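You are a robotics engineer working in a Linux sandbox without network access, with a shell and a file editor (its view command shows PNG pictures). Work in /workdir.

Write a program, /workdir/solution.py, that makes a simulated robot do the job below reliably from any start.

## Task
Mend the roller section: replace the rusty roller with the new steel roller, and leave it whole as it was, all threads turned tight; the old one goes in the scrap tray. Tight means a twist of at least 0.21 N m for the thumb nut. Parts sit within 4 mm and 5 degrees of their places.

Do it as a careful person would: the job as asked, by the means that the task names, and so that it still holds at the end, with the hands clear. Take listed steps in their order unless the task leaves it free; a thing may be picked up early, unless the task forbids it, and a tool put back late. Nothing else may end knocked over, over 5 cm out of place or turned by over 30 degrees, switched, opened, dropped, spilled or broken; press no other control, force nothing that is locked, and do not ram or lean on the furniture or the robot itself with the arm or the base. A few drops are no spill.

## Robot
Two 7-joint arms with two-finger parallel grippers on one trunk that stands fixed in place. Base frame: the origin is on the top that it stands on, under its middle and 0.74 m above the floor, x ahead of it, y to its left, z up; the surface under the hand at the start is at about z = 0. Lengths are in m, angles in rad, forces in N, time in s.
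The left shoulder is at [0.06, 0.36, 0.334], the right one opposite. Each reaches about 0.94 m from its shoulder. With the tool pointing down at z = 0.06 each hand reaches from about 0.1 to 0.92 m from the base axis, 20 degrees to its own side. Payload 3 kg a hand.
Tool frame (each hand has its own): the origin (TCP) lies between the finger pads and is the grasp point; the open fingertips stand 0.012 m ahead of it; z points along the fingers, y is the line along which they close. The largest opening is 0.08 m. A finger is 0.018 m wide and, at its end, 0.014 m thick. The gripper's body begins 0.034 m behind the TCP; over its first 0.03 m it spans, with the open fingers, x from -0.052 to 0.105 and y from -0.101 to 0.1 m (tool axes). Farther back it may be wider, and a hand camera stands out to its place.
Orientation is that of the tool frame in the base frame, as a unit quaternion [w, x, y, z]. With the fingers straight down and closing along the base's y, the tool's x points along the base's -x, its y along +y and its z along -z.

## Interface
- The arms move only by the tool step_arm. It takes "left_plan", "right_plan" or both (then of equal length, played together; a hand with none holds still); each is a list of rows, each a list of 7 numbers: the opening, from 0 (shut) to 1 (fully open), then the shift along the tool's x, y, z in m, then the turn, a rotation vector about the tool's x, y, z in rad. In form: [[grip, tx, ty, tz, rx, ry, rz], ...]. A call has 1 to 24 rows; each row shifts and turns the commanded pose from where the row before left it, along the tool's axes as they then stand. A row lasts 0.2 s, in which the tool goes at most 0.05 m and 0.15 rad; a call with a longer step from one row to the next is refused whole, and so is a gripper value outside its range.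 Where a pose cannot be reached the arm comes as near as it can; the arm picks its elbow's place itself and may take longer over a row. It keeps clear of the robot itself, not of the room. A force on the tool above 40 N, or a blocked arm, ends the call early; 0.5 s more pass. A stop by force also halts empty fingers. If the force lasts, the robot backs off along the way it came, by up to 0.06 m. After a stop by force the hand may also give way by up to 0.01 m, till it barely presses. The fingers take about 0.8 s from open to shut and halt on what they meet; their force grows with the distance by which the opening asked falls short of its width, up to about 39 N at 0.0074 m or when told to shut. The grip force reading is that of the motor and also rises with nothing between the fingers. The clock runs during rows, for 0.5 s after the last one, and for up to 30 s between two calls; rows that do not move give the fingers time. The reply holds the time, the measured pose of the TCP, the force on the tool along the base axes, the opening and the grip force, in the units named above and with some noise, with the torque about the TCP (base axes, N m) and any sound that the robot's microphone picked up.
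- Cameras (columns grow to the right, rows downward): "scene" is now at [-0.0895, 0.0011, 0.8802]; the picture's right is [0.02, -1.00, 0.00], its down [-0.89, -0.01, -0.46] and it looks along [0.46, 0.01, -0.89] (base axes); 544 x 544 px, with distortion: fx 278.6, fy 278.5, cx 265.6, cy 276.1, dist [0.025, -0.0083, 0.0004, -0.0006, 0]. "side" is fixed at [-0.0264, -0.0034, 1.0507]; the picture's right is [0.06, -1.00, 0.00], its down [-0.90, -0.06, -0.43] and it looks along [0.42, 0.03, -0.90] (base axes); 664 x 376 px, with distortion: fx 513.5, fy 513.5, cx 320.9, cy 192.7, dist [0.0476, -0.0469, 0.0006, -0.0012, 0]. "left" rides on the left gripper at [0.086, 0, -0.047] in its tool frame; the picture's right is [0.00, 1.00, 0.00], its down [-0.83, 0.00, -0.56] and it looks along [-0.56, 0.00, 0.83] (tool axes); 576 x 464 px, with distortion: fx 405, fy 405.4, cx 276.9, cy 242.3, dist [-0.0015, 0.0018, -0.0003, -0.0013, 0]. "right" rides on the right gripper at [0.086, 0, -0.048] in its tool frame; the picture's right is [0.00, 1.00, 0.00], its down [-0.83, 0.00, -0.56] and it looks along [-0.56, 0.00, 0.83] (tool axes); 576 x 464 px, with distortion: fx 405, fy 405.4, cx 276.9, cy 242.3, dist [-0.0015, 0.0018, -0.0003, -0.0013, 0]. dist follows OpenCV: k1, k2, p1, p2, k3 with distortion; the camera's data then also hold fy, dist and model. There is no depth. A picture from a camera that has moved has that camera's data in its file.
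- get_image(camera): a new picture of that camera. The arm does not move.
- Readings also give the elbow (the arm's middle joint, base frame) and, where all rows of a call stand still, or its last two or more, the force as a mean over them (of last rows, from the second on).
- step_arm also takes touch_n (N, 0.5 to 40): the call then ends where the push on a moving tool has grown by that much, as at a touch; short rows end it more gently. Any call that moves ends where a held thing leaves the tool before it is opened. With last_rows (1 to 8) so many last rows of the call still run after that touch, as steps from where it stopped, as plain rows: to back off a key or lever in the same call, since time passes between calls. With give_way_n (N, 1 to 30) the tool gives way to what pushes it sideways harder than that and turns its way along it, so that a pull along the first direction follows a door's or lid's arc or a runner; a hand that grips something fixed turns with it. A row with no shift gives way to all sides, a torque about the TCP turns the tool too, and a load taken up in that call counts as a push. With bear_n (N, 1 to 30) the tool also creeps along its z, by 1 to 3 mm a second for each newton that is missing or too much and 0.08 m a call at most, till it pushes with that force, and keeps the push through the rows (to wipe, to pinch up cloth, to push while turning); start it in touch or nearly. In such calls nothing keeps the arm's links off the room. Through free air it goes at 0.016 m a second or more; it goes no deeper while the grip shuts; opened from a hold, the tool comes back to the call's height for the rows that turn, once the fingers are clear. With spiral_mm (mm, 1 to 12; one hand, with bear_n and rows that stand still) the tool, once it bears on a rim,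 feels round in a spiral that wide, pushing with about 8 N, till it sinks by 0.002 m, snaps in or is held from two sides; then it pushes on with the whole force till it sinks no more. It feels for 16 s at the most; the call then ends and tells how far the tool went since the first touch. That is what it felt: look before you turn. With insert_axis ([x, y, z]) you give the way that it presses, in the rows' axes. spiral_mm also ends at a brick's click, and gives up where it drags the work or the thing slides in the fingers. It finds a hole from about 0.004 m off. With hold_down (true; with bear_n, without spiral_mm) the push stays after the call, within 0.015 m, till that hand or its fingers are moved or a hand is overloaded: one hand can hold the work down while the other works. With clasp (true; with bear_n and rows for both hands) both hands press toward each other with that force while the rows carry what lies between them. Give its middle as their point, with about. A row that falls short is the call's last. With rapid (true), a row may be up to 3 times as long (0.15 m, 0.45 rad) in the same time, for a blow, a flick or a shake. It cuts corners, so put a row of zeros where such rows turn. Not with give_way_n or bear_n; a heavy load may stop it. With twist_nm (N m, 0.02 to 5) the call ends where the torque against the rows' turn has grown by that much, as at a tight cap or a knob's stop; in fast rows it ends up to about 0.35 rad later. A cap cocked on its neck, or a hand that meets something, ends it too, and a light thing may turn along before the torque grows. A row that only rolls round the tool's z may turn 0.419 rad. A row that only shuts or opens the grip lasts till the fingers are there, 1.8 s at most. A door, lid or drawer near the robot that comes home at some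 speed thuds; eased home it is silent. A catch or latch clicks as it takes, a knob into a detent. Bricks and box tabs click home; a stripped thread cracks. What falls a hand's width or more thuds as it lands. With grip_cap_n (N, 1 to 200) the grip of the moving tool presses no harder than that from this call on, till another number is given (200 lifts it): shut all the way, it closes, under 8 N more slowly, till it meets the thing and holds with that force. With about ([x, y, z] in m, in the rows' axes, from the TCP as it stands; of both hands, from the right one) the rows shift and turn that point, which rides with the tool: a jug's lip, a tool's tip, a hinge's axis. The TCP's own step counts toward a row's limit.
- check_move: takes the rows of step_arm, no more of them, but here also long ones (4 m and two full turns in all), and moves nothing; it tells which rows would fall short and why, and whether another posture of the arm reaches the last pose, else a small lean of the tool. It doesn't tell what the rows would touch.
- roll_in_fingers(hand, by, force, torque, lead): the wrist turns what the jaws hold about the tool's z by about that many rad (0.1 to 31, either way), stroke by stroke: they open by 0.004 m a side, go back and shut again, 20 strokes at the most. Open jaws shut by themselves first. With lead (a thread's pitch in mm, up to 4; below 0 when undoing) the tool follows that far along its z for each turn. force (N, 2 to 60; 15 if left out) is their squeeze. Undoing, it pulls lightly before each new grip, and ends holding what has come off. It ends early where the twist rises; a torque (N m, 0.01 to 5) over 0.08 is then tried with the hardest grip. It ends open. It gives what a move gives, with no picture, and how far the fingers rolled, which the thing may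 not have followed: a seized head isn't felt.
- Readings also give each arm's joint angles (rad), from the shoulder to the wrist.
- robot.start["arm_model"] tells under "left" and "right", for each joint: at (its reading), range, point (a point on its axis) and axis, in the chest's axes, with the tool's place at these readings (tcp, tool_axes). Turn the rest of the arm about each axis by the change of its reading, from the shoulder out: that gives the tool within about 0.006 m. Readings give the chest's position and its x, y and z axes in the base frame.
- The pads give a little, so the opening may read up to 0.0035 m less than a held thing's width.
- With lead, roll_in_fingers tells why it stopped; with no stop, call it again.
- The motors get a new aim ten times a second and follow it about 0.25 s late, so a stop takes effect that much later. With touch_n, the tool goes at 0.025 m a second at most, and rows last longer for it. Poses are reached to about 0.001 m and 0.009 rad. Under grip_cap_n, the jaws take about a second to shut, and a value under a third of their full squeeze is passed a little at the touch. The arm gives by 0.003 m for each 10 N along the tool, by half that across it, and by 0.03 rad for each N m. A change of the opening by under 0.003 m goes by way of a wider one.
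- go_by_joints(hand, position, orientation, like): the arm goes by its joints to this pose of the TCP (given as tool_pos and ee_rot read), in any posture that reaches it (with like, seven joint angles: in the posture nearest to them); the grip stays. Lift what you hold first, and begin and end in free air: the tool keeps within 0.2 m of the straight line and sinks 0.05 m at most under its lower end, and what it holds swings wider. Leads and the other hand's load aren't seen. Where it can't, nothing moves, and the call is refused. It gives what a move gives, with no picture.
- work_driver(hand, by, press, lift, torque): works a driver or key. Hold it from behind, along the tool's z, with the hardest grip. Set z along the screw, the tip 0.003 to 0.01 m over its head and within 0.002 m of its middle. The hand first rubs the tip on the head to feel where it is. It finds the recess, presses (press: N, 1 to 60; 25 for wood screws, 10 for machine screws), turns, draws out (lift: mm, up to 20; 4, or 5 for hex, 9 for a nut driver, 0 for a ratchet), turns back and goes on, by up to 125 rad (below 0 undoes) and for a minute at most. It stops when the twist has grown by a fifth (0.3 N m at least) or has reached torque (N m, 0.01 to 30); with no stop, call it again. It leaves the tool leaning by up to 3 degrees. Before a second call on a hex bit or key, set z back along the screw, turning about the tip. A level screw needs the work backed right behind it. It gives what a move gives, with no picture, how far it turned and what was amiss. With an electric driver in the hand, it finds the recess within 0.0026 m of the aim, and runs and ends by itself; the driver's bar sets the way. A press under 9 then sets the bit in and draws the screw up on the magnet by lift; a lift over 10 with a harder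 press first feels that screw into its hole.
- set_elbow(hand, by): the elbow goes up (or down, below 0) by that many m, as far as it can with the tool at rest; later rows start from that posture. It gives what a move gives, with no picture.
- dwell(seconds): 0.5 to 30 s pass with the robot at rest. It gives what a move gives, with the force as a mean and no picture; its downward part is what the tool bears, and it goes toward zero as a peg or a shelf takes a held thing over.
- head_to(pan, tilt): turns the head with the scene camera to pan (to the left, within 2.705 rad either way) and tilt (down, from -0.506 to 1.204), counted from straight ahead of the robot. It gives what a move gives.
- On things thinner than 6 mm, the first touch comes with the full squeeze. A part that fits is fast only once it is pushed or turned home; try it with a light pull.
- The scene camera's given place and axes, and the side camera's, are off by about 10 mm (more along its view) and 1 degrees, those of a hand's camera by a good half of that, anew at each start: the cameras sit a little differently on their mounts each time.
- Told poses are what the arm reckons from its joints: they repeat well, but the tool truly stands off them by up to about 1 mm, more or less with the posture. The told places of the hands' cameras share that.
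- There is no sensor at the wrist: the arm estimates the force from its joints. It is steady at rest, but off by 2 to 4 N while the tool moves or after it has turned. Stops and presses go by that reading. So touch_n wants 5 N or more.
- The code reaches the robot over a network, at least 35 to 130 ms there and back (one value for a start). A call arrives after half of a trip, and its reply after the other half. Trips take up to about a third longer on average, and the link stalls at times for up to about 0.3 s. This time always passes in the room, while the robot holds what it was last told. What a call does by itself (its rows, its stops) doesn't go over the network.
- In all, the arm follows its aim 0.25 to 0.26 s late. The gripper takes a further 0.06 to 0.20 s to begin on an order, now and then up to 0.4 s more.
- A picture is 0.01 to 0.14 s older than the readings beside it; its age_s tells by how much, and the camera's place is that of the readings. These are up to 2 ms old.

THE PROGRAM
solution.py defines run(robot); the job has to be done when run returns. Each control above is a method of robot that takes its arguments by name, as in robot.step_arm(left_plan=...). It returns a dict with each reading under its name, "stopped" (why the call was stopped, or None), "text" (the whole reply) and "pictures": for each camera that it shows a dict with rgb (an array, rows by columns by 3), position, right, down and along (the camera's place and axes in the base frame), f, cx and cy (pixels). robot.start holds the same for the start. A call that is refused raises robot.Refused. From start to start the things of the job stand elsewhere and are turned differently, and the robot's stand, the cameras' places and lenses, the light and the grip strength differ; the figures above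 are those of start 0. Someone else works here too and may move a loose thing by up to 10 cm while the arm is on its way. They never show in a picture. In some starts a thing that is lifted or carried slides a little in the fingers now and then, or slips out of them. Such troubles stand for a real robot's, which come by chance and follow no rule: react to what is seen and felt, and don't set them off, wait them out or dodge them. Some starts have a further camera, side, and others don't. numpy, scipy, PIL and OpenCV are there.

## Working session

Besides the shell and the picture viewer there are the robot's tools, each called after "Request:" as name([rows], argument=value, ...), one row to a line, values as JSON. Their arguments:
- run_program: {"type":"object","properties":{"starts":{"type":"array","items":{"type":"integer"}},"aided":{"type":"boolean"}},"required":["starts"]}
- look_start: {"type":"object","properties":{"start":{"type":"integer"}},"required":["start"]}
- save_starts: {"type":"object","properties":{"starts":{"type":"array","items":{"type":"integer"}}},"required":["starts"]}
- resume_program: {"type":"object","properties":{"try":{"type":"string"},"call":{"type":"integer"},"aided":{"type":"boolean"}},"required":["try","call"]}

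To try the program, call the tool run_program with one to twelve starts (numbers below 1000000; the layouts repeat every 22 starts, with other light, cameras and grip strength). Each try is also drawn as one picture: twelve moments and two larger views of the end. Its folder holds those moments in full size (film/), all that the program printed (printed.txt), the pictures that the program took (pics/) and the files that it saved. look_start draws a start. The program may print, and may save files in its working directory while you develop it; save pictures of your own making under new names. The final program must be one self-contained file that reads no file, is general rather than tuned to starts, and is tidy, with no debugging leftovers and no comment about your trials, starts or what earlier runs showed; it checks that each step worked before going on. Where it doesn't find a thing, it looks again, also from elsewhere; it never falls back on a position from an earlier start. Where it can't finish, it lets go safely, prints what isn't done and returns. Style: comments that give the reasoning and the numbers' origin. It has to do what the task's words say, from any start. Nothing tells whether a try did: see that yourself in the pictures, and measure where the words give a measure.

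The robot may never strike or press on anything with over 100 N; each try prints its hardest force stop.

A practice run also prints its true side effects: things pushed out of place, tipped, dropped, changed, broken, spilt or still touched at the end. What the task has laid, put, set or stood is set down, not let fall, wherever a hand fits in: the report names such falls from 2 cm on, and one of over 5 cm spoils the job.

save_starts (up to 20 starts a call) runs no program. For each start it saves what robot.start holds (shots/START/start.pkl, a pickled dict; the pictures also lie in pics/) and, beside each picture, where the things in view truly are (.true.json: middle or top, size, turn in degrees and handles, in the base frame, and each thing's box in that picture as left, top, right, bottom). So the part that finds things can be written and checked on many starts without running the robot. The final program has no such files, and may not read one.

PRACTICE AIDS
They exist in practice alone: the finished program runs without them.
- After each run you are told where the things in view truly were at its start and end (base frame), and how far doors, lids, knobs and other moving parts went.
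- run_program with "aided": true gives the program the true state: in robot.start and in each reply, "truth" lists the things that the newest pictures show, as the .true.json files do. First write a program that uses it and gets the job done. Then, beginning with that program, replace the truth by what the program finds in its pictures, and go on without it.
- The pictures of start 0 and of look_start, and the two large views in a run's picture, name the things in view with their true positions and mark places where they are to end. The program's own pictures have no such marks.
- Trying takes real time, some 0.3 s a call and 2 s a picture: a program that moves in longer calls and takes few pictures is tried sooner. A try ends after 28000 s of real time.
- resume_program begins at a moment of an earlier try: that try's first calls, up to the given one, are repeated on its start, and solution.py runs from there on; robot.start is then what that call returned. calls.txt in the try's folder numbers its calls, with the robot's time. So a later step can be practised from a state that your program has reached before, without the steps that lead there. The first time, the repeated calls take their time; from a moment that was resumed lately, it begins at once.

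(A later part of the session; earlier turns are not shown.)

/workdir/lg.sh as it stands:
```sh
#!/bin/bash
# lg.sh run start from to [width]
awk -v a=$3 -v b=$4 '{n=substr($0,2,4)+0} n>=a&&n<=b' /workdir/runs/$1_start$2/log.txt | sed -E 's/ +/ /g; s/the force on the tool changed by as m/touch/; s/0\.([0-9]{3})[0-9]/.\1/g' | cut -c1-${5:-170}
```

Request:
run_program(starts=[236,237,238,239,240,241,242,244,245,248,249,250], aided=true)

```text
start 236: the program ran to its end; ended at 1326 s after 580 calls; force stops 0; side effects: none; picture: runs/039_start236/film.png
truly, at the start (base frame, m): roller section frame middle [0.251, 0.037, 0.039], turned -89.0 degrees; steel roller middle [0.139, 0.035, 0.045], turned -89.0 degrees; steel roller middle [0.417, 0.256, 0.02], turned -12.0 degrees; steel roller middle [0.289, 0.037, 0.045], turned -89.0 degrees; steel roller middle [0.364, 0.038, 0.045], turned -89.0 degrees; yellow keeper bar middle [0.249, 0.151, 0.057], turned -89.0 degrees; yellow keeper bar middle [0.253, -0.077, 0.057], turned -89.0 degrees; thumb nut middle [0.249, 0.151, 0.072], turned -89.0 degrees; thumb nut middle [0.253, -0.077, 0.072], turned -89.0 degrees; rusty roller middle [0.214, 0.036, 0.045], turned -89.0 degrees; scrap tray top [0.265, -0.265, 0.004], turned -90.0 degrees; tool box lid middle [0.689, 0.52, 0.167], turned to -0.0 degrees (shut 0.0, open 105.0); tool box middle [0.69, 0.52, 0.062], turned -92.0 degrees; leaflet middle [0.697, 0.015, 0.133], turned -90.0 degrees; safety goggles middle [0.68, -0.47, 0.037], turned -65.0 degrees; roller cradle middle [0.25, 0.36, 0.01], turned -90.0 degrees
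truly, at the end (base frame, m): roller section frame middle [0.251, 0.037, 0.039], turned -89.0 degrees; steel roller middle [0.139, 0.035, 0.045], turned -89.0 degrees; steel roller middle [0.214, 0.037, 0.045], turned 91.0 degrees; steel roller middle [0.289, 0.037, 0.045], turned -89.0 degrees; steel roller middle [0.364, 0.038, 0.045], turned -89.0 degrees; yellow keeper bar middle [0.249, 0.151, 0.057], turned -89.0 degrees; yellow keeper bar middle [0.253, -0.077, 0.057], turned -89.0 degrees; thumb nut middle [0.249, 0.151, 0.072], turned -63.0 degrees; thumb nut middle [0.253, -0.077, 0.072], turned 104.0 degrees; rusty roller middle [0.266, -0.264, 0.024], turned -90.0 degrees; scrap tray top [0.265, -0.265, 0.004], turned -90.0 degrees
truly, parts that move: tool box lid turns from 0 (shut) to 105 (open) degrees: -0 at the start, -0 to -0 on the way, -0 at the end
[ 513  1084] Trouble: the thumb nut is no longer where it was.
[ 580  1326] END cpu 117

start 237: the program ran to its end; ended at 586 s after 306 calls; force stops 0; side effects: rs worn is still touched; picture: runs/039_start237/film.png
truly, at the start (base frame, m): roller section frame middle [0.282, -0.134, 0.039], turned -88.0 degrees; steel roller middle [0.17, -0.138, 0.045], turned -88.0 degrees; steel roller middle [0.158, 0.145, 0.028], turned -120.0 degrees; steel roller middle [0.32, -0.133, 0.045], turned -88.0 degrees; steel roller middle [0.395, -0.131, 0.045], turned -88.0 degrees; yellow keeper bar middle [0.279, -0.02, 0.057], turned -88.0 degrees; yellow keeper bar middle [0.286, -0.248, 0.057], turned -88.0 degrees; thumb nut middle [0.279, -0.02, 0.072], turned -88.0 degrees; thumb nut middle [0.286, -0.248, 0.072], turned -88.0 degrees; rusty roller middle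 [0.245, -0.136, 0.045], turned -88.0 degrees; scrap tray top [0.265, -0.465, 0.004], turned -90.0 degrees; scrap tray middle [0.265, -0.465, 0.02], turned -90.0 degrees; leaflet middle [0.665, -0.235, 0.133], turned -98.0 degrees
truly, at the end (base frame, m): roller section frame middle [0.282, -0.134, 0.039], turned -88.0 degrees; steel roller middle [0.17, -0.138, 0.045], turned -88.0 degrees; steel roller middle [0.158, 0.145, 0.028], turned -120.0 degrees; steel roller middle [0.32, -0.133, 0.045], turned -88.0 degrees; steel roller middle [0.395, -0.131, 0.045], turned -88.0 degrees; yellow keeper bar middle [0.4, 0.29, 0.007], turned -43.0 degrees; yellow keeper bar middle [0.386, 0.17, 0.007], turned -43.0 degrees; thumb nut middle [0.43, 0.111, 0.008], turned -134.0 degrees; thumb nut middle [0.417, -0.355, 0.008], turned -50.0 degrees; rusty roller middle [0.256, -0.466, 0.091], turned -91.0 degrees; scrap tray top [0.265, -0.465, 0.004], turned -90.0 degrees; scrap tray middle [0.265, -0.465, 0.02], turned -90.0 degrees; leaflet middle [0.665, -0.235, 0.133], turned -98.0 degrees
truly, parts that move: tool box lid turns from 0 (shut) to 105 (open) degrees: -0 at the start, -0 to -0 on the way, -0 at the end
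[ 301   579] Trouble: something is in the way of the rusty roller.
[ 302   581] Trouble: the left arm fell short.
[ 303   582] Trouble: the left arm stopped in row 2 (right hand): the arm was blocked; the commanded pose is n
[ 304   584] Trouble: the left arm stopped in row 2 (right hand): the arm was blocked; the commanded pose is n
[ 305   584] Trouble: the left arm stopped in row 1 (left hand): the arm was blocked (arm near the other arm);
[ 306   586] Trouble: the left arm stopped in row 3 (left hand): the arm was blocked (arm near the other arm);
[ 306   586] Not done: ABORT
[ 306   586] END cpu 84

start 238: the program ran to its end; ended at 1257 s after 544 calls; force stops 0; side effects: none; picture: runs/039_start238/film.png
truly, at the start (base frame, m): roller section frame middle [0.317, -0.029, 0.039], turned -95.0 degrees; steel roller middle [0.205, -0.02, 0.045], turned -95.0 degrees; steel roller middle [0.265, 0.29, 0.028], turned -74.0 degrees; steel roller middle [0.354, -0.032, 0.045], turned -95.0 degrees; steel roller middle [0.429, -0.038, 0.045], turned -95.0 degrees; yellow keeper bar middle [0.326, 0.085, 0.057], turned -95.0 degrees; yellow keeper bar middle [0.308, -0.142, 0.057], turned -95.0 degrees; thumb nut middle [0.326, 0.085, 0.072], turned -95.0 degrees; thumb nut middle [0.308, -0.142, 0.072], turned -95.0 degrees; rusty roller middle [0.279, -0.026, 0.045], turned -95.0 degrees; scrap tray top [0.265, -0.365, 0.004], turned -90.0 degrees; leaflet middle [0.615, -0.144, 0.133], turned -88.0 degrees; tool box lid middle [0.689, 0.42, 0.167], turned to -0.0 degrees (shut 0.0, open 105.0); scrap tray middle [0.265, -0.365, 0.02], turned -90.0 degrees
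truly, at the end (base frame, m): roller section frame middle [0.317, -0.029, 0.039], turned -95.0 degrees; steel roller middle [0.204, -0.02, 0.045], turned -95.0 degrees; steel roller middle [0.28, -0.025, 0.045], turned 85.0 degrees; steel roller middle [0.354, -0.032, 0.045], turned -95.0 degrees; steel roller middle [0.429, -0.038, 0.045], turned -95.0 degrees; yellow keeper bar middle [0.326, 0.085, 0.057], turned -95.0 degrees; yellow keeper bar middle [0.307, -0.143, 0.057], turned -95.0 degrees; thumb nut middle [0.326, 0.085, 0.072], turned -75.0 degrees; thumb nut middle [0.307, -0.142, 0.072], turned -165.0 degrees; rusty roller middle [0.265, -0.365, 0.024], turned -90.0 degrees; scrap tray top [0.265, -0.365, 0.004], turned -90.0 degrees
truly, parts that move: tool box lid turns from 0 (shut) to 105 (open) degrees: -0 at the start, -0 to -0 on the way, -0 at the end
[ 544  1258] END cpu 112

start 239: the program ran to its end; ended at 1158 s after 584 calls; force stops 0; side effects: none; picture: runs/039_start239/film.png
truly, at the start (base frame, m): roller section frame middle [0.23, 0.064, 0.039], turned -85.0 degrees; steel roller middle [0.118, 0.054, 0.045], turned -85.0 degrees; steel roller middle [0.455, 0.361, 0.02], turned 43.0 degrees; steel roller middle [0.267, 0.067, 0.045], turned -85.0 degrees; steel roller middle [0.342, 0.074, 0.045], turned -85.0 degrees; yellow keeper bar middle [0.219, 0.177, 0.057], turned -85.0 degrees; yellow keeper bar middle [0.24, -0.05, 0.057], turned -85.0 degrees; thumb nut middle [0.219, 0.177, 0.072], turned -85.0 degrees; thumb nut middle [0.24, -0.05, 0.072], turned -85.0 degrees; rusty roller middle [0.192, 0.06, 0.045], turned -85.0 degrees; scrap tray top [0.265, -0.265, 0.004], turned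 -90.0 degrees; leaflet middle [0.658, -0.034, 0.133], turned -84.0 degrees; tool box lid middle [0.689, 0.52, 0.167], turned to -0.0 degrees (shut 0.0, open 105.0); safety goggles middle [0.68, -0.47, 0.037], turned -65.0 degrees; roller cradle middle [0.25, 0.36, 0.01], turned -90.0 degrees; scrap tray middle [0.265, -0.265, 0.02], turned -90.0 degrees
truly, at the end (base frame, m): roller section frame middle [0.23, 0.063, 0.039], turned -85.0 degrees; steel roller middle [0.118, 0.053, 0.045], turned -85.0 degrees; steel roller middle [0.192, 0.058, 0.045], turned -85.0 degrees; steel roller middle [0.267, 0.067, 0.045], turned -85.0 degrees; steel roller middle [0.342, 0.074, 0.045], turned -85.0 degrees; yellow keeper bar middle [0.219, 0.177, 0.057], turned -85.0 degrees; yellow keeper bar middle [0.239, -0.05, 0.057], turned -85.0 degrees; thumb nut middle [0.275, 0.231, 0.008], turned -168.0 degrees; thumb nut middle [0.431, -0.189, 0.008], turned -137.0 degrees; rusty roller middle [0.266, -0.267, 0.024], turned 90.0 degrees; scrap tray top [0.265, -0.265, 0.004], turned -90.0 degrees; roller cradle middle [0.25, 0.36, 0.01], turned -90.0 degrees; tool box lid middle [0.689, 0.52, 0.167], turned to -0.0 degrees (shut 0.0, open 105.0)
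truly, parts that move: tool box lid turns from 0 (shut) to 105 (open) degrees: -0 at the start, -0 to -0 on the way, -0 at the end
[ 224   422] Trouble: the right arm does not reach there.
[ 229   456] Trouble: the part slipped out of the fingers.
[ 506   945] Trouble: neither arm reaches the thumb nut.
[ 532  1018] Trouble: neither arm reaches the thumb nut.
[ 558  1088] Trouble: neither arm reaches the thumb nut.
[ 584  1158] Trouble: neither arm reaches the thumb nut.
[ 584  1158] Not done: ABORT
[ 584  1158] END cpu 153

start 240: the program ran to its end; ended at 1351 s after 573 calls; force stops 0; side effects: none; picture: runs/039_start240/film.png
truly, at the start (base frame, m): roller section frame middle [0.344, 0.066, 0.039], turned -94.0 degrees; steel roller middle [0.231, 0.073, 0.045], turned -94.0 degrees; steel roller middle [0.397, 0.338, 0.02], turned -116.0 degrees; steel roller middle [0.381, 0.063, 0.045], turned -94.0 degrees; steel roller middle [0.456, 0.058, 0.045], turned -94.0 degrees; yellow keeper bar middle [0.351, 0.179, 0.057], turned -94.0 degrees; yellow keeper bar middle [0.336, -0.048, 0.057], turned -94.0 degrees; thumb nut middle [0.351, 0.179, 0.072], turned -94.0 degrees; thumb nut middle [0.336, -0.048, 0.072], turned -94.0 degrees; rusty roller middle [0.306, 0.068, 0.045], turned -94.0 degrees; scrap tray top [0.265, -0.265, 0.004], turned -90.0 degrees; leaflet middle [0.616, -0.054, 0.133], turned -90.0 degrees; tool box lid middle [0.689, 0.52, 0.167], turned to -0.0 degrees (shut 0.0, open 105.0); roller cradle middle [0.25, 0.36, 0.01], turned -90.0 degrees; tool box middle [0.69, 0.52, 0.062], turned -92.0 degrees; safety goggles middle [0.68, -0.47, 0.037], turned -65.0 degrees
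truly, at the end (base frame, m): roller section frame middle [0.343, 0.066, 0.039], turned -94.0 degrees; steel roller middle [0.231, 0.073, 0.045], turned -94.0 degrees; steel roller middle [0.305, 0.069, 0.045], turned -94.0 degrees; steel roller middle [0.381, 0.063, 0.045], turned -94.0 degrees; steel roller middle [0.456, 0.058, 0.045], turned -94.0 degrees; yellow keeper bar middle [0.351, 0.18, 0.057], turned -94.0 degrees; yellow keeper bar middle [0.336, -0.048, 0.057], turned -94.0 degrees; thumb nut middle [0.351, 0.179, 0.072], turned 113.0 degrees; thumb nut middle [0.336, -0.048, 0.072], turned -163.0 degrees; rusty roller middle [0.266, -0.266, 0.024], turned -90.0 degrees; scrap tray top [0.265, -0.265, 0.004], turned -90.0 degrees
truly, parts that move: tool box lid turns from 0 (shut) to 105 (open) degrees: -0 at the start, -0 to -0 on the way, -0 at the end
[ 573  1350] END cpu 96

start 241: the program ran to its end; ended at 1293 s after 539 calls; force stops 0; side effects: none; picture: runs/039_start241/film.png
truly, at the start (base frame, m): roller section frame middle [0.394, -0.027, 0.039], turned -91.0 degrees; steel roller middle [0.281, -0.024, 0.045], turned -91.0 degrees; steel roller middle [0.136, 0.16, 0.02], turned -90.0 degrees; steel roller middle [0.431, -0.027, 0.045], turned -91.0 degrees; steel roller middle [0.506, -0.029, 0.045], turned -91.0 degrees; yellow keeper bar middle [0.396, 0.087, 0.057], turned -91.0 degrees; yellow keeper bar middle [0.391, -0.14, 0.057], turned -91.0 degrees; thumb nut middle [0.396, 0.087, 0.072], turned -91.0 degrees; thumb nut middle [0.391, -0.14, 0.072], turned -91.0 degrees; rusty roller middle [0.356, -0.026, 0.045], turned -91.0 degrees; scrap tray top [0.265, -0.365, 0.004],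 turned -90.0 degrees; tool box lid middle [0.689, 0.42, 0.167], turned to -0.0 degrees (shut 0.0, open 105.0); leaflet middle [0.684, -0.108, 0.133], turned -86.0 degrees; safety goggles middle [0.68, -0.57, 0.037], turned -65.0 degrees; tool box middle [0.69, 0.42, 0.062], turned -92.0 degrees; scrap tray middle [0.265, -0.365, 0.02], turned -90.0 degrees
truly, at the end (base frame, m): roller section frame middle [0.394, -0.026, 0.039], turned -91.0 degrees; steel roller middle [0.281, -0.024, 0.045], turned -91.0 degrees; steel roller middle [0.355, -0.026, 0.045], turned 89.0 degrees; steel roller middle [0.431, -0.027, 0.045], turned -91.0 degrees; steel roller middle [0.506, -0.029, 0.045], turned -91.0 degrees; yellow keeper bar middle [0.396, 0.087, 0.057], turned -91.0 degrees; yellow keeper bar middle [0.391, -0.14, 0.057], turned -91.0 degrees; thumb nut middle [0.396, 0.088, 0.072], turned -75.0 degrees; thumb nut middle [0.391, -0.14, 0.072], turned 144.0 degrees; rusty roller middle [0.266, -0.367, 0.024], turned -90.0 degrees; scrap tray top [0.265, -0.365, 0.004], turned -90.0 degrees
truly, parts that move: tool box lid turns from 0 (shut) to 105 (open) degrees: -0 at the start, -0 to -0 on the way, -0 at the end
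[ 539  1293] END cpu 108

start 242: the program ran to its end; ended at 1309 s after 573 calls; force stops 0; side effects: none; picture: runs/039_start242/film.png
truly, at the start (base frame, m): roller section frame middle [0.354, 0.014, 0.039], turned -80.0 degrees; steel roller middle [0.244, -0.006, 0.045], turned -80.0 degrees; steel roller middle [0.273, 0.345, 0.028], turned -71.0 degrees; steel roller middle [0.391, 0.021, 0.045], turned -80.0 degrees; steel roller middle [0.465, 0.034, 0.045], turned -80.0 degrees; yellow keeper bar middle [0.334, 0.127, 0.057], turned -80.0 degrees; yellow keeper bar middle [0.374, -0.098, 0.057], turned -80.0 degrees; thumb nut middle [0.334, 0.127, 0.072], turned -80.0 degrees; thumb nut middle [0.374, -0.098, 0.072], turned -80.0 degrees; rusty roller middle [0.317, 0.008, 0.045], turned -80.0 degrees; scrap tray top [0.265, -0.315, 0.004], turned -90.0 degrees; tool box lid middle [0.689, 0.47, 0.167], turned to -0.0 degrees (shut 0.0, open 105.0); leaflet middle [0.695, -0.045, 0.133], turned -91.0 degrees; scrap tray middle [0.265, -0.315, 0.02], turned -90.0 degrees; tool box middle [0.69, 0.47, 0.062], turned -92.0 degrees; safety goggles middle [0.68, -0.52, 0.037], turned -65.0 degrees
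truly, at the end (base frame, m): roller section frame middle [0.354, 0.014, 0.039], turned -80.0 degrees; steel roller middle [0.243, -0.006, 0.045], turned -80.0 degrees; steel roller middle [0.317, 0.009, 0.045], turned 100.0 degrees; steel roller middle [0.391, 0.021, 0.045], turned -80.0 degrees; steel roller middle [0.465, 0.034, 0.045], turned -80.0 degrees; yellow keeper bar middle [0.333, 0.126, 0.057], turned -80.0 degrees; yellow keeper bar middle [0.374, -0.098, 0.057], turned -80.0 degrees; thumb nut middle [0.334, 0.127, 0.072], turned 153.0 degrees; thumb nut middle [0.374, -0.098, 0.072], turned 177.0 degrees; rusty roller middle [0.264, -0.316, 0.024], turned -90.0 degrees; scrap tray top [0.265, -0.315, 0.004], turned -90.0 degrees
truly, parts that move: tool box lid turns from 0 (shut) to 105 (open) degrees: -0 at the start, -0 to -0 on the way, -0 at the end
[ 573  1309] END cpu 108

start 244: the program ran to its end; ended at 1328 s after 573 calls; force stops 1, the hardest at 40 N; side effects: none; picture: runs/039_start244/film.png
truly, at the start (base frame, m): roller section frame middle [0.224, -0.025, 0.039], turned -84.0 degrees; steel roller middle [0.112, -0.036, 0.045], turned -84.0 degrees; steel roller middle [0.344, 0.295, 0.028], turned -64.0 degrees; steel roller middle [0.261, -0.021, 0.045], turned -84.0 degrees; steel roller middle [0.336, -0.014, 0.045], turned -84.0 degrees; yellow keeper bar middle [0.212, 0.088, 0.057], turned -84.0 degrees; yellow keeper bar middle [0.235, -0.139, 0.057], turned -84.0 degrees; thumb nut middle [0.212, 0.088, 0.072], turned -84.0 degrees; thumb nut middle [0.235, -0.139, 0.072], turned -84.0 degrees; rusty roller middle [0.186, -0.029, 0.045], turned -84.0 degrees; scrap tray top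 [0.265, -0.365, 0.004], turned -90.0 degrees; leaflet middle [0.686, -0.071, 0.133], turned -89.0 degrees; tool box lid middle [0.689, 0.42, 0.167], turned to -0.0 degrees (shut 0.0, open 105.0); tool box middle [0.69, 0.42, 0.062], turned -92.0 degrees; safety goggles middle [0.68, -0.57, 0.037], turned -65.0 degrees; roller cradle middle [0.343, 0.295, 0.01], turned -64.0 degrees
truly, at the end (base frame, m): roller section frame middle [0.223, -0.025, 0.039], turned -84.0 degrees; steel roller middle [0.112, -0.036, 0.045], turned -84.0 degrees; steel roller middle [0.186, -0.03, 0.045], turned 96.0 degrees; steel roller middle [0.261, -0.021, 0.045], turned -84.0 degrees; steel roller middle [0.335, -0.014, 0.045], turned -84.0 degrees; yellow keeper bar middle [0.212, 0.088, 0.057], turned -84.0 degrees; yellow keeper bar middle [0.235, -0.138, 0.057], turned -84.0 degrees; thumb nut middle [0.212, 0.088, 0.072], turned -151.0 degrees; thumb nut middle [0.235, -0.139, 0.072], turned -40.0 degrees; rusty roller middle [0.265, -0.366, 0.024], turned -90.0 degrees; scrap tray top [0.265, -0.365, 0.004], turned -90.0 degrees
truly, parts that move: tool box lid turns from 0 (shut) to 105 (open) degrees: -0 at the start, -0 to -0 on the way, -0 at the end
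[ 573  1328] END cpu 102

start 245: the program ran to its end; ended at 1439 s after 578 calls; force stops 0; side effects: none; picture: runs/039_start245/film.png
truly, at the start (base frame, m): roller section frame middle [0.285, 0.085, 0.039], turned -84.0 degrees; steel roller middle [0.173, 0.074, 0.045], turned -84.0 degrees; steel roller middle [0.357, 0.388, 0.028], turned -74.0 degrees; steel roller middle [0.322, 0.089, 0.045], turned -84.0 degrees; steel roller middle [0.397, 0.096, 0.045], turned -84.0 degrees; yellow keeper bar middle [0.273, 0.199, 0.057], turned -84.0 degrees; yellow keeper bar middle [0.296, -0.028, 0.057], turned -84.0 degrees; thumb nut middle [0.273, 0.199, 0.072], turned -84.0 degrees; thumb nut middle [0.296, -0.028, 0.072], turned -84.0 degrees; rusty roller middle [0.248, 0.081, 0.045], turned -84.0 degrees; scrap tray top [0.313, -0.144, 0.004], turned 0.0 degrees; leaflet middle [0.616, -0.015, 0.133], turned -81.0 degrees; tool box lid middle [0.689, 0.52, 0.167], turned to -0.0 degrees (shut 0.0, open 105.0); tool box middle [0.69, 0.52, 0.062], turned -92.0 degrees; roller cradle middle [0.357, 0.388, 0.01], turned -74.0 degrees; safety goggles middle [0.68, -0.47, 0.037], turned -65.0 degrees
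truly, at the end (base frame, m): roller section frame middle [0.284, 0.085, 0.039], turned -84.0 degrees; steel roller middle [0.173, 0.074, 0.045], turned -84.0 degrees; steel roller middle [0.247, 0.081, 0.045], turned -84.0 degrees; steel roller middle [0.322, 0.089, 0.045], turned -84.0 degrees; steel roller middle [0.396, 0.096, 0.045], turned -84.0 degrees; yellow keeper bar middle [0.273, 0.198, 0.057], turned -84.0 degrees; yellow keeper bar middle [0.295, -0.029, 0.057], turned -84.0 degrees; thumb nut middle [0.273, 0.198, 0.072], turned 171.0 degrees; thumb nut middle [0.296, -0.028, 0.072], turned -113.0 degrees; rusty roller middle [0.312, -0.145, 0.024], turned 0.0 degrees; scrap tray top [0.313, -0.144, 0.004], turned 0.0 degrees
truly, parts that move: tool box lid turns from 0 (shut) to 105 (open) degrees: -0 at the start, -0 to -0 on the way, -0 at the end
[ 578  1439] END cpu 104

start 248: the program ran to its end; ended at 1492 s after 670 calls; force stops 0; side effects: none; picture: runs/039_start248/film.png
truly, at the start (base frame, m): roller section frame middle [0.341, -0.013, 0.039], turned -89.0 degrees; steel roller middle [0.228, -0.015, 0.045], turned -89.0 degrees; steel roller middle [0.245, 0.268, 0.028], turned -69.0 degrees; steel roller middle [0.378, -0.012, 0.045], turned -89.0 degrees; steel roller middle [0.453, -0.011, 0.045], turned -89.0 degrees; yellow keeper bar middle [0.339, 0.101, 0.057], turned -89.0 degrees; yellow keeper bar middle [0.343, -0.127, 0.057], turned -89.0 degrees; thumb nut middle [0.339, 0.101, 0.072], turned -89.0 degrees; thumb nut middle [0.343, -0.127, 0.072], turned -89.0 degrees; rusty roller middle [0.303, -0.014, 0.045], turned -89.0 degrees; scrap tray top [0.265, -0.365, 0.004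], turned -90.0 degrees; leaflet middle [0.623, -0.058, 0.133], turned -94.0 degrees; tool box lid middle [0.689, 0.42, 0.167], turned to -0.0 degrees (shut 0.0, open 105.0); scrap tray middle [0.265, -0.365, 0.02], turned -90.0 degrees; tool box middle [0.69, 0.42, 0.062], turned -92.0 degrees; roller cradle middle [0.245, 0.268, 0.01], turned -69.0 degrees
truly, at the end (base frame, m): roller section frame middle [0.34, -0.013, 0.039], turned -89.0 degrees; steel roller middle [0.228, -0.015, 0.045], turned -89.0 degrees; steel roller middle [0.303, -0.014, 0.045], turned 91.0 degrees; steel roller middle [0.378, -0.012, 0.045], turned -89.0 degrees; steel roller middle [0.453, -0.011, 0.045], turned -89.0 degrees; yellow keeper bar middle [0.338, 0.101, 0.057], turned -89.0 degrees; yellow keeper bar middle [0.343, -0.128, 0.057], turned -89.0 degrees; thumb nut middle [0.338, 0.101, 0.072], turned 48.0 degrees; thumb nut middle [0.342, -0.127, 0.072], turned 175.0 degrees; rusty roller middle [0.265, -0.367, 0.024], turned 90.0 degrees; scrap tray top [0.265, -0.365, 0.004], turned -90.0 degrees
truly, parts that move: tool box lid turns from 0 (shut) to 105 (open) degrees: -0 at the start, -0 to -0 on the way, -0 at the end
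[ 199   414] Trouble: the right arm stopped in row 8 (right hand): the held thing left the tool; the commanded
[ 387   713] Trouble: the right arm stopped in row 3 (right hand): the held thing left the tool; the commanded
[ 548  1112] Trouble: the hand met something on its way to the thumb nut.
[ 670  1492] END cpu 104

start 249: the program ran to its end; ended at 1278 s after 558 calls; force stops 0; side effects: none; picture: runs/039_start249/film.png
truly, at the start (base frame, m): roller section frame middle [0.266, -0.049, 0.039], turned -78.0 degrees; steel roller middle [0.156, -0.071, 0.045], turned -78.0 degrees; steel roller middle [0.331, 0.275, 0.028], turned -77.0 degrees; steel roller middle [0.303, -0.041, 0.045], turned -78.0 degrees; steel roller middle [0.377, -0.026, 0.045], turned -78.0 degrees; yellow keeper bar middle [0.243, 0.063, 0.057], turned -78.0 degrees; yellow keeper bar middle [0.289, -0.16, 0.057], turned -78.0 degrees; thumb nut middle [0.243, 0.063, 0.072], turned -78.0 degrees; thumb nut middle [0.289, -0.16, 0.072], turned -78.0 degrees; rusty roller middle [0.23, -0.056, 0.045], turned -78.0 degrees; scrap tray top [0.265, -0.365, 0.004], turned -90.0 degrees; leaflet middle [0.63, -0.09, 0.133], turned -98.0 degrees; tool box lid middle [0.689, 0.42, 0.167], turned to -0.0 degrees (shut 0.0, open 105.0); safety goggles middle [0.68, -0.57, 0.037], turned -65.0 degrees; roller cradle middle [0.331, 0.275, 0.01], turned -77.0 degrees; scrap tray middle [0.265, -0.365, 0.02], turned -90.0 degrees
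truly, at the end (base frame, m): roller section frame middle [0.266, -0.049, 0.039], turned -78.0 degrees; steel roller middle [0.156, -0.071, 0.045], turned -78.0 degrees; steel roller middle [0.23, -0.057, 0.045], turned 102.0 degrees; steel roller middle [0.303, -0.041, 0.045], turned -78.0 degrees; steel roller middle [0.377, -0.026, 0.045], turned -78.0 degrees; yellow keeper bar middle [0.243, 0.063, 0.057], turned -79.0 degrees; yellow keeper bar middle [0.289, -0.161, 0.057], turned -78.0 degrees; thumb nut middle [0.243, 0.063, 0.072], turned 141.0 degrees; thumb nut middle [0.289, -0.16, 0.072], turned 171.0 degrees; rusty roller middle [0.264, -0.365, 0.024], turned -90.0 degrees; scrap tray top [0.265, -0.365, 0.004], turned -90.0 degrees
truly, parts that move: tool box lid turns from 0 (shut) to 105 (open) degrees: -0 at the start, -0 to -0 on the way, -0 at the end
[ 558  1278] END cpu 95

start 250: the program ran to its end; ended at 1296 s after 558 calls; force stops 0; side effects: none; picture: runs/039_start250/film.png
truly, at the start (base frame, m): roller section frame middle [0.298, 0.003, 0.039], turned -77.0 degrees; steel roller middle [0.188, -0.022, 0.045], turned -77.0 degrees; steel roller middle [0.402, 0.345, 0.02], turned 93.0 degrees; steel roller middle [0.334, 0.012, 0.045], turned -77.0 degrees; steel roller middle [0.408, 0.029, 0.045], turned -77.0 degrees; yellow keeper bar middle [0.272, 0.115, 0.057], turned -77.0 degrees; yellow keeper bar middle [0.323, -0.108, 0.057], turned -77.0 degrees; thumb nut middle [0.272, 0.115, 0.072], turned -77.0 degrees; thumb nut middle [0.323, -0.108, 0.072], turned -77.0 degrees; rusty roller middle [0.261, -0.005, 0.045], turned -77.0 degrees; scrap tray top [0.265, -0.365, 0.004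], turned -90.0 degrees; tool box lid middle [0.689, 0.42, 0.167], turned to -0.0 degrees (shut 0.0, open 105.0); leaflet middle [0.66, -0.107, 0.133], turned -94.0 degrees; tool box middle [0.69, 0.42, 0.062], turned -92.0 degrees; safety goggles middle [0.68, -0.57, 0.037], turned -65.0 degrees
truly, at the end (base frame, m): roller section frame middle [0.297, 0.003, 0.039], turned -77.0 degrees; steel roller middle [0.188, -0.022, 0.045], turned -77.0 degrees; steel roller middle [0.261, -0.005, 0.045], turned -77.0 degrees; steel roller middle [0.334, 0.012, 0.045], turned -77.0 degrees; steel roller middle [0.407, 0.028, 0.045], turned -77.0 degrees; yellow keeper bar middle [0.272, 0.114, 0.057], turned -77.0 degrees; yellow keeper bar middle [0.323, -0.108, 0.057], turned -77.0 degrees; thumb nut middle [0.272, 0.114, 0.072], turned -65.0 degrees; thumb nut middle [0.323, -0.108, 0.072], turned 107.0 degrees; rusty roller middle [0.265, -0.353, 0.024], turned -90.0 degrees; scrap tray top [0.265, -0.365, 0.004], turned -90.0 degrees
truly, parts that move: tool box lid turns from 0 (shut) to 105 (open) degrees: -0 at the start, -0 to -0 on the way, -0 at the end
[ 558  1296] END cpu 94
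```

```bash
cd /workdir; ./lg.sh 039 237 270 310 220 | head -60; echo; ./lg.sh 039 239 195 260 200 | head -70
```

```text
[ 282 552] grasp rusty roller [ .242 -.085 .050 .009 -.001 -1.534 ] in [ 0.05 -0. -0.005 0. 0.001 3.142] gap .039 F 44.2 q [ 0.3 0.6 0.8 2.4 -0.9 0.5 0.3]
[ 285 555] unreachable left [ 0.262 -0.43 0.029 0. 0.001 -1.573]
[ 286 555] unreachable left [ 0.262 -0.43 0.029 0. 0.001 -1.573]
[ 287 555] unreachable left [ 0.262 -0.43 0.029 0. 0.001 -1.573]
[ 288 555] unreachable left [ 0.263 -0.415 0.029 0. 0.001 -1.573]
[ 289 555] unreachable left [ 0.263 -0.415 0.029 0. 0.001 -1.573]
[ 290 555] wary leg left [ 0.24 -0.08 0.11 0.01 -0. -1.54]
[ 291 557] wary leg left [ 0.24 -0.08 0.12 0.01 -0. -1.54]
[ 292 558] wary leg left [ 0.25 -0.17 0.12 0. -0. -1.56]
[ 293 562] wary leg left [ 0.26 -0.37 0.12 0. 0. -1.57]
[ 295 572] wary leg left [ 0.26 -0.37 0.12 0. 0. -1.57]
[ 296 572] wary leg left [ 0.26 -0.37 0.12 0. 0. -1.57]
[ 298 573] check_hold rusty roller True 0.96 [ 49.9 0.1 -6.3 0. -2.9 3143.5] ERR [0.1 0.6 0.2] 0.3 tilt 0 | 0:37/37 1:49/50 2:36/36 4:59/67
[ 299 573] measure scrap tray 0.83 [ .265 -.466 .019 0. .000 1.5732] d [ 3. -1.1 -0.5 0.1 0.5 5. ] ERR [ 0.3 -1.5 -0.6] 0.1 tilt 0 | 0:140/168
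[ 301 579] SAYS left hand out of reach, approached as far as the arm can: row 15 (row 15: the arm would meet the other arm; short by 0.005 m and 0.0 rad)
[ 301 579] Trouble: something is in the way of the rusty roller.
[ 301 579] recover left
[ 302 581] SAYS left hand out of reach, approached as far as the arm can: row 5 (row 5: the arm would meet the other arm; short by 0.007 m and 0.0 rad)
[ 302 581] Trouble: the left arm fell short.
[ 302 581] recover left
[ 303 582] stop: the arm was blocked; the commanded po z .088 F [0.5, -1.9, -4.2] grip .039 43.8
[ 303 582] Trouble: the left arm stopped in row 2 (right hand): the arm was blocked; the commanded pose is now the measured one.
[ 303 582] recover left
[ 304 584] stop: the arm was blocked; the commanded po z .088 F [0.8, -1.8, -5.1] grip .039 43.5
[ 304 584] Trouble: the left arm stopped in row 2 (right hand): the arm was blocked; the commanded pose is now the measured one.
[ 304 584] recover left
[ 305 584] stop: the arm was blocked (arm near the oth z .087 F [1.1, -2.3, -4.7] grip .039 43.7
[ 305 584] Trouble: the left arm stopped in row 1 (left hand): the arm was blocked (arm near the other arm); the commanded pose is now the measured one.
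[ 305 584] recover left
[ 306 586] stop: the arm was blocked (arm near the oth z .097 F [0.2, -1.9, -4.5] grip .039 43.9
[ 306 586] SAYS left hand out of reach, approached as far as the arm can: row 3 (row 3: the arm would meet the other arm; short by 0.009 m and 0.0 rad)
[ 306 586] Trouble: the left arm stopped in row 3 (left hand): the arm was blocked (arm near the other arm); the commanded pose is now the measured one.
[ 306 586] recover left
[ 306 586] Not done: ABORT
[ 306 586] END cpu 84

[ 195 422] unreachable right [ 0.505 0.23 0.016 0. 0. -1.032]
[ 196 422] unreachable right [ 0.505 0.23 0.016 0. 0. -1.032]
[ 197 422] unreachable right [ 0.505 0.23 0.016 0. 0. -1.032]
[ 198 422] unreachable right [ 0.505 0.23 0.016 0. 0. -0.639]
[ 199 422] unreachable right [ 0.505 0.23 0.016 0. 0. -0.639]
[ 200 422] unreachable right [ 0.505 0.23 0.016 0. 0. -0.639]
[ 201 422] unreachable right [0.49 0.23 0.016 0. 0. 3.288]
[ 202 422] unreachable right [0.49 0.23 0.016 0. 0. 3.288]
[ 203 422] unreachable right [0.49 0.23 0.016 0. 0. 3.288]
[ 204 422] unreachable right [0.535 0.26 0.016 0. 0. 4.466]
[ 205 422] unreachable right [0.535 0.26 0.016 0. 0. 4.466]
[ 206 422] unreachable right [0.535 0.26 0.016 0. 0. 4.466]
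[ 207 422] unreachable right [0.505 0.23 0.016 0. 0. 1.717]
[ 208 422] unreachable right [0.505 0.23 0.016 0. 0. 1.717]
[ 209 422] unreachable right [0.505 0.23 0.016 0. 0. 1.717]
[ 210 422] unreachable right [0.535 0.26 0.016 0. 0. 1.324]
[ 211 422] unreachable right [0.535 0.26 0.016 0. 0. 1.324]
[ 212 422] unreachable right [0.535 0.26 0.016 0. 0. 1.324]
[ 213 422] unreachable right [ 0.535 0.26 0.016 0. 0. -0.247]
[ 214 422] unreachable right [ 0.535 0.26 0.016 0. 0. -0.247]
[ 215 422] unreachable right [ 0.535 0.26 0.016 0. 0. -0.247]
[ 216 422] unreachable right [0.535 0.26 0.016 0. 0. 2.895]
[ 217 422] unreachable right [0.535 0.26 0.016 0. 0. 2.895]
[ 218 422] unreachable right [0.535 0.26 0.016 0. 0. 2.895]
[ 219 422] unreachable right [ 0.52 0.23 0.016 0. 0. -0.639]
[ 220 422] unreachable right [ 0.52 0.23 0.016 0. 0. -0.639]
[ 221 422] unreachable right [ 0.52 0.23 0.016 0. 0. -0.639]
[ 222 422] unreachable right [0.505 0.215 0.016 0. 0. 3.288]
[ 223 422] unreachable right [0.505 0.215 0.016 0. 0. 3.288]
[ 224 422] unreachable right [0.505 0.215 0.016 0. 0. 3.288]
[ 224 422] Trouble: the right arm does not reach there.
[ 224 422] recover right
[ 225 442] take_off thumb nut right
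[ 225 442] park right
[ 225 442] free_spots thumb nut [ 0.505 0.23 -1.4247] room 0.072
[ 226 442] wary leg right [ 0.21 0.24 0.11 0. -0. 4.47]
[ 227 451] wary leg right [ 0.21 0.24 0.11 0. -0. 4.47]
[ 228 452] wary leg right [ 0.48 0.24 0.11 0. -0. 1.52]
[ 229 456] stop: the held thing left the tool; the com z .115 F [0.5, 2.1, -0.5] grip 0.0 30.3
[ 229 456] SAYS heard: thud
[ 229 456] Trouble: the part slipped out of the fingers.
[ 229 456] recover right
[ 236 474] take_off thumb nut -
[ 243 490] measure thumb nut 0.00 [ .281 .232 -.005 -.000 .001 -2.8425] d [-24.2 -7.8 -13. -0.2 1.2 0. ] ERR [ 6.5 1.9 -13.5] 0.0 tilt 0 | 0:16/18 2:8/8
[ 243 490] best_fit thumb nut 0.87 [ .275 .230 .006 -.000 .000 -0. ] ERR [ 0.1 -0.9 -1.5] 0.0 tilt 0
[ 243 490] take_off keeper right
[ 246 499] measure keeper 1.00 [ .218 .176 0.057 -.000 .001 .083] d [-0.7 0. 0.1 -0.9 1.5 -4.2] ERR [-0.2 -0.5 -0. ] -0.2 tilt 0 | 0:108/108 2:8/8 4:6/6 6:8/8
[ 250 507] measure keeper 0.98 [ .218 .176 .057 -.000 -.000 .084] d [-0.1 0.4 0.4 -0.3 -2.7 0.6] ERR [-0.3 -0.1 0.4] -0.2 tilt 0 | 0:185/185 4:11/12
```

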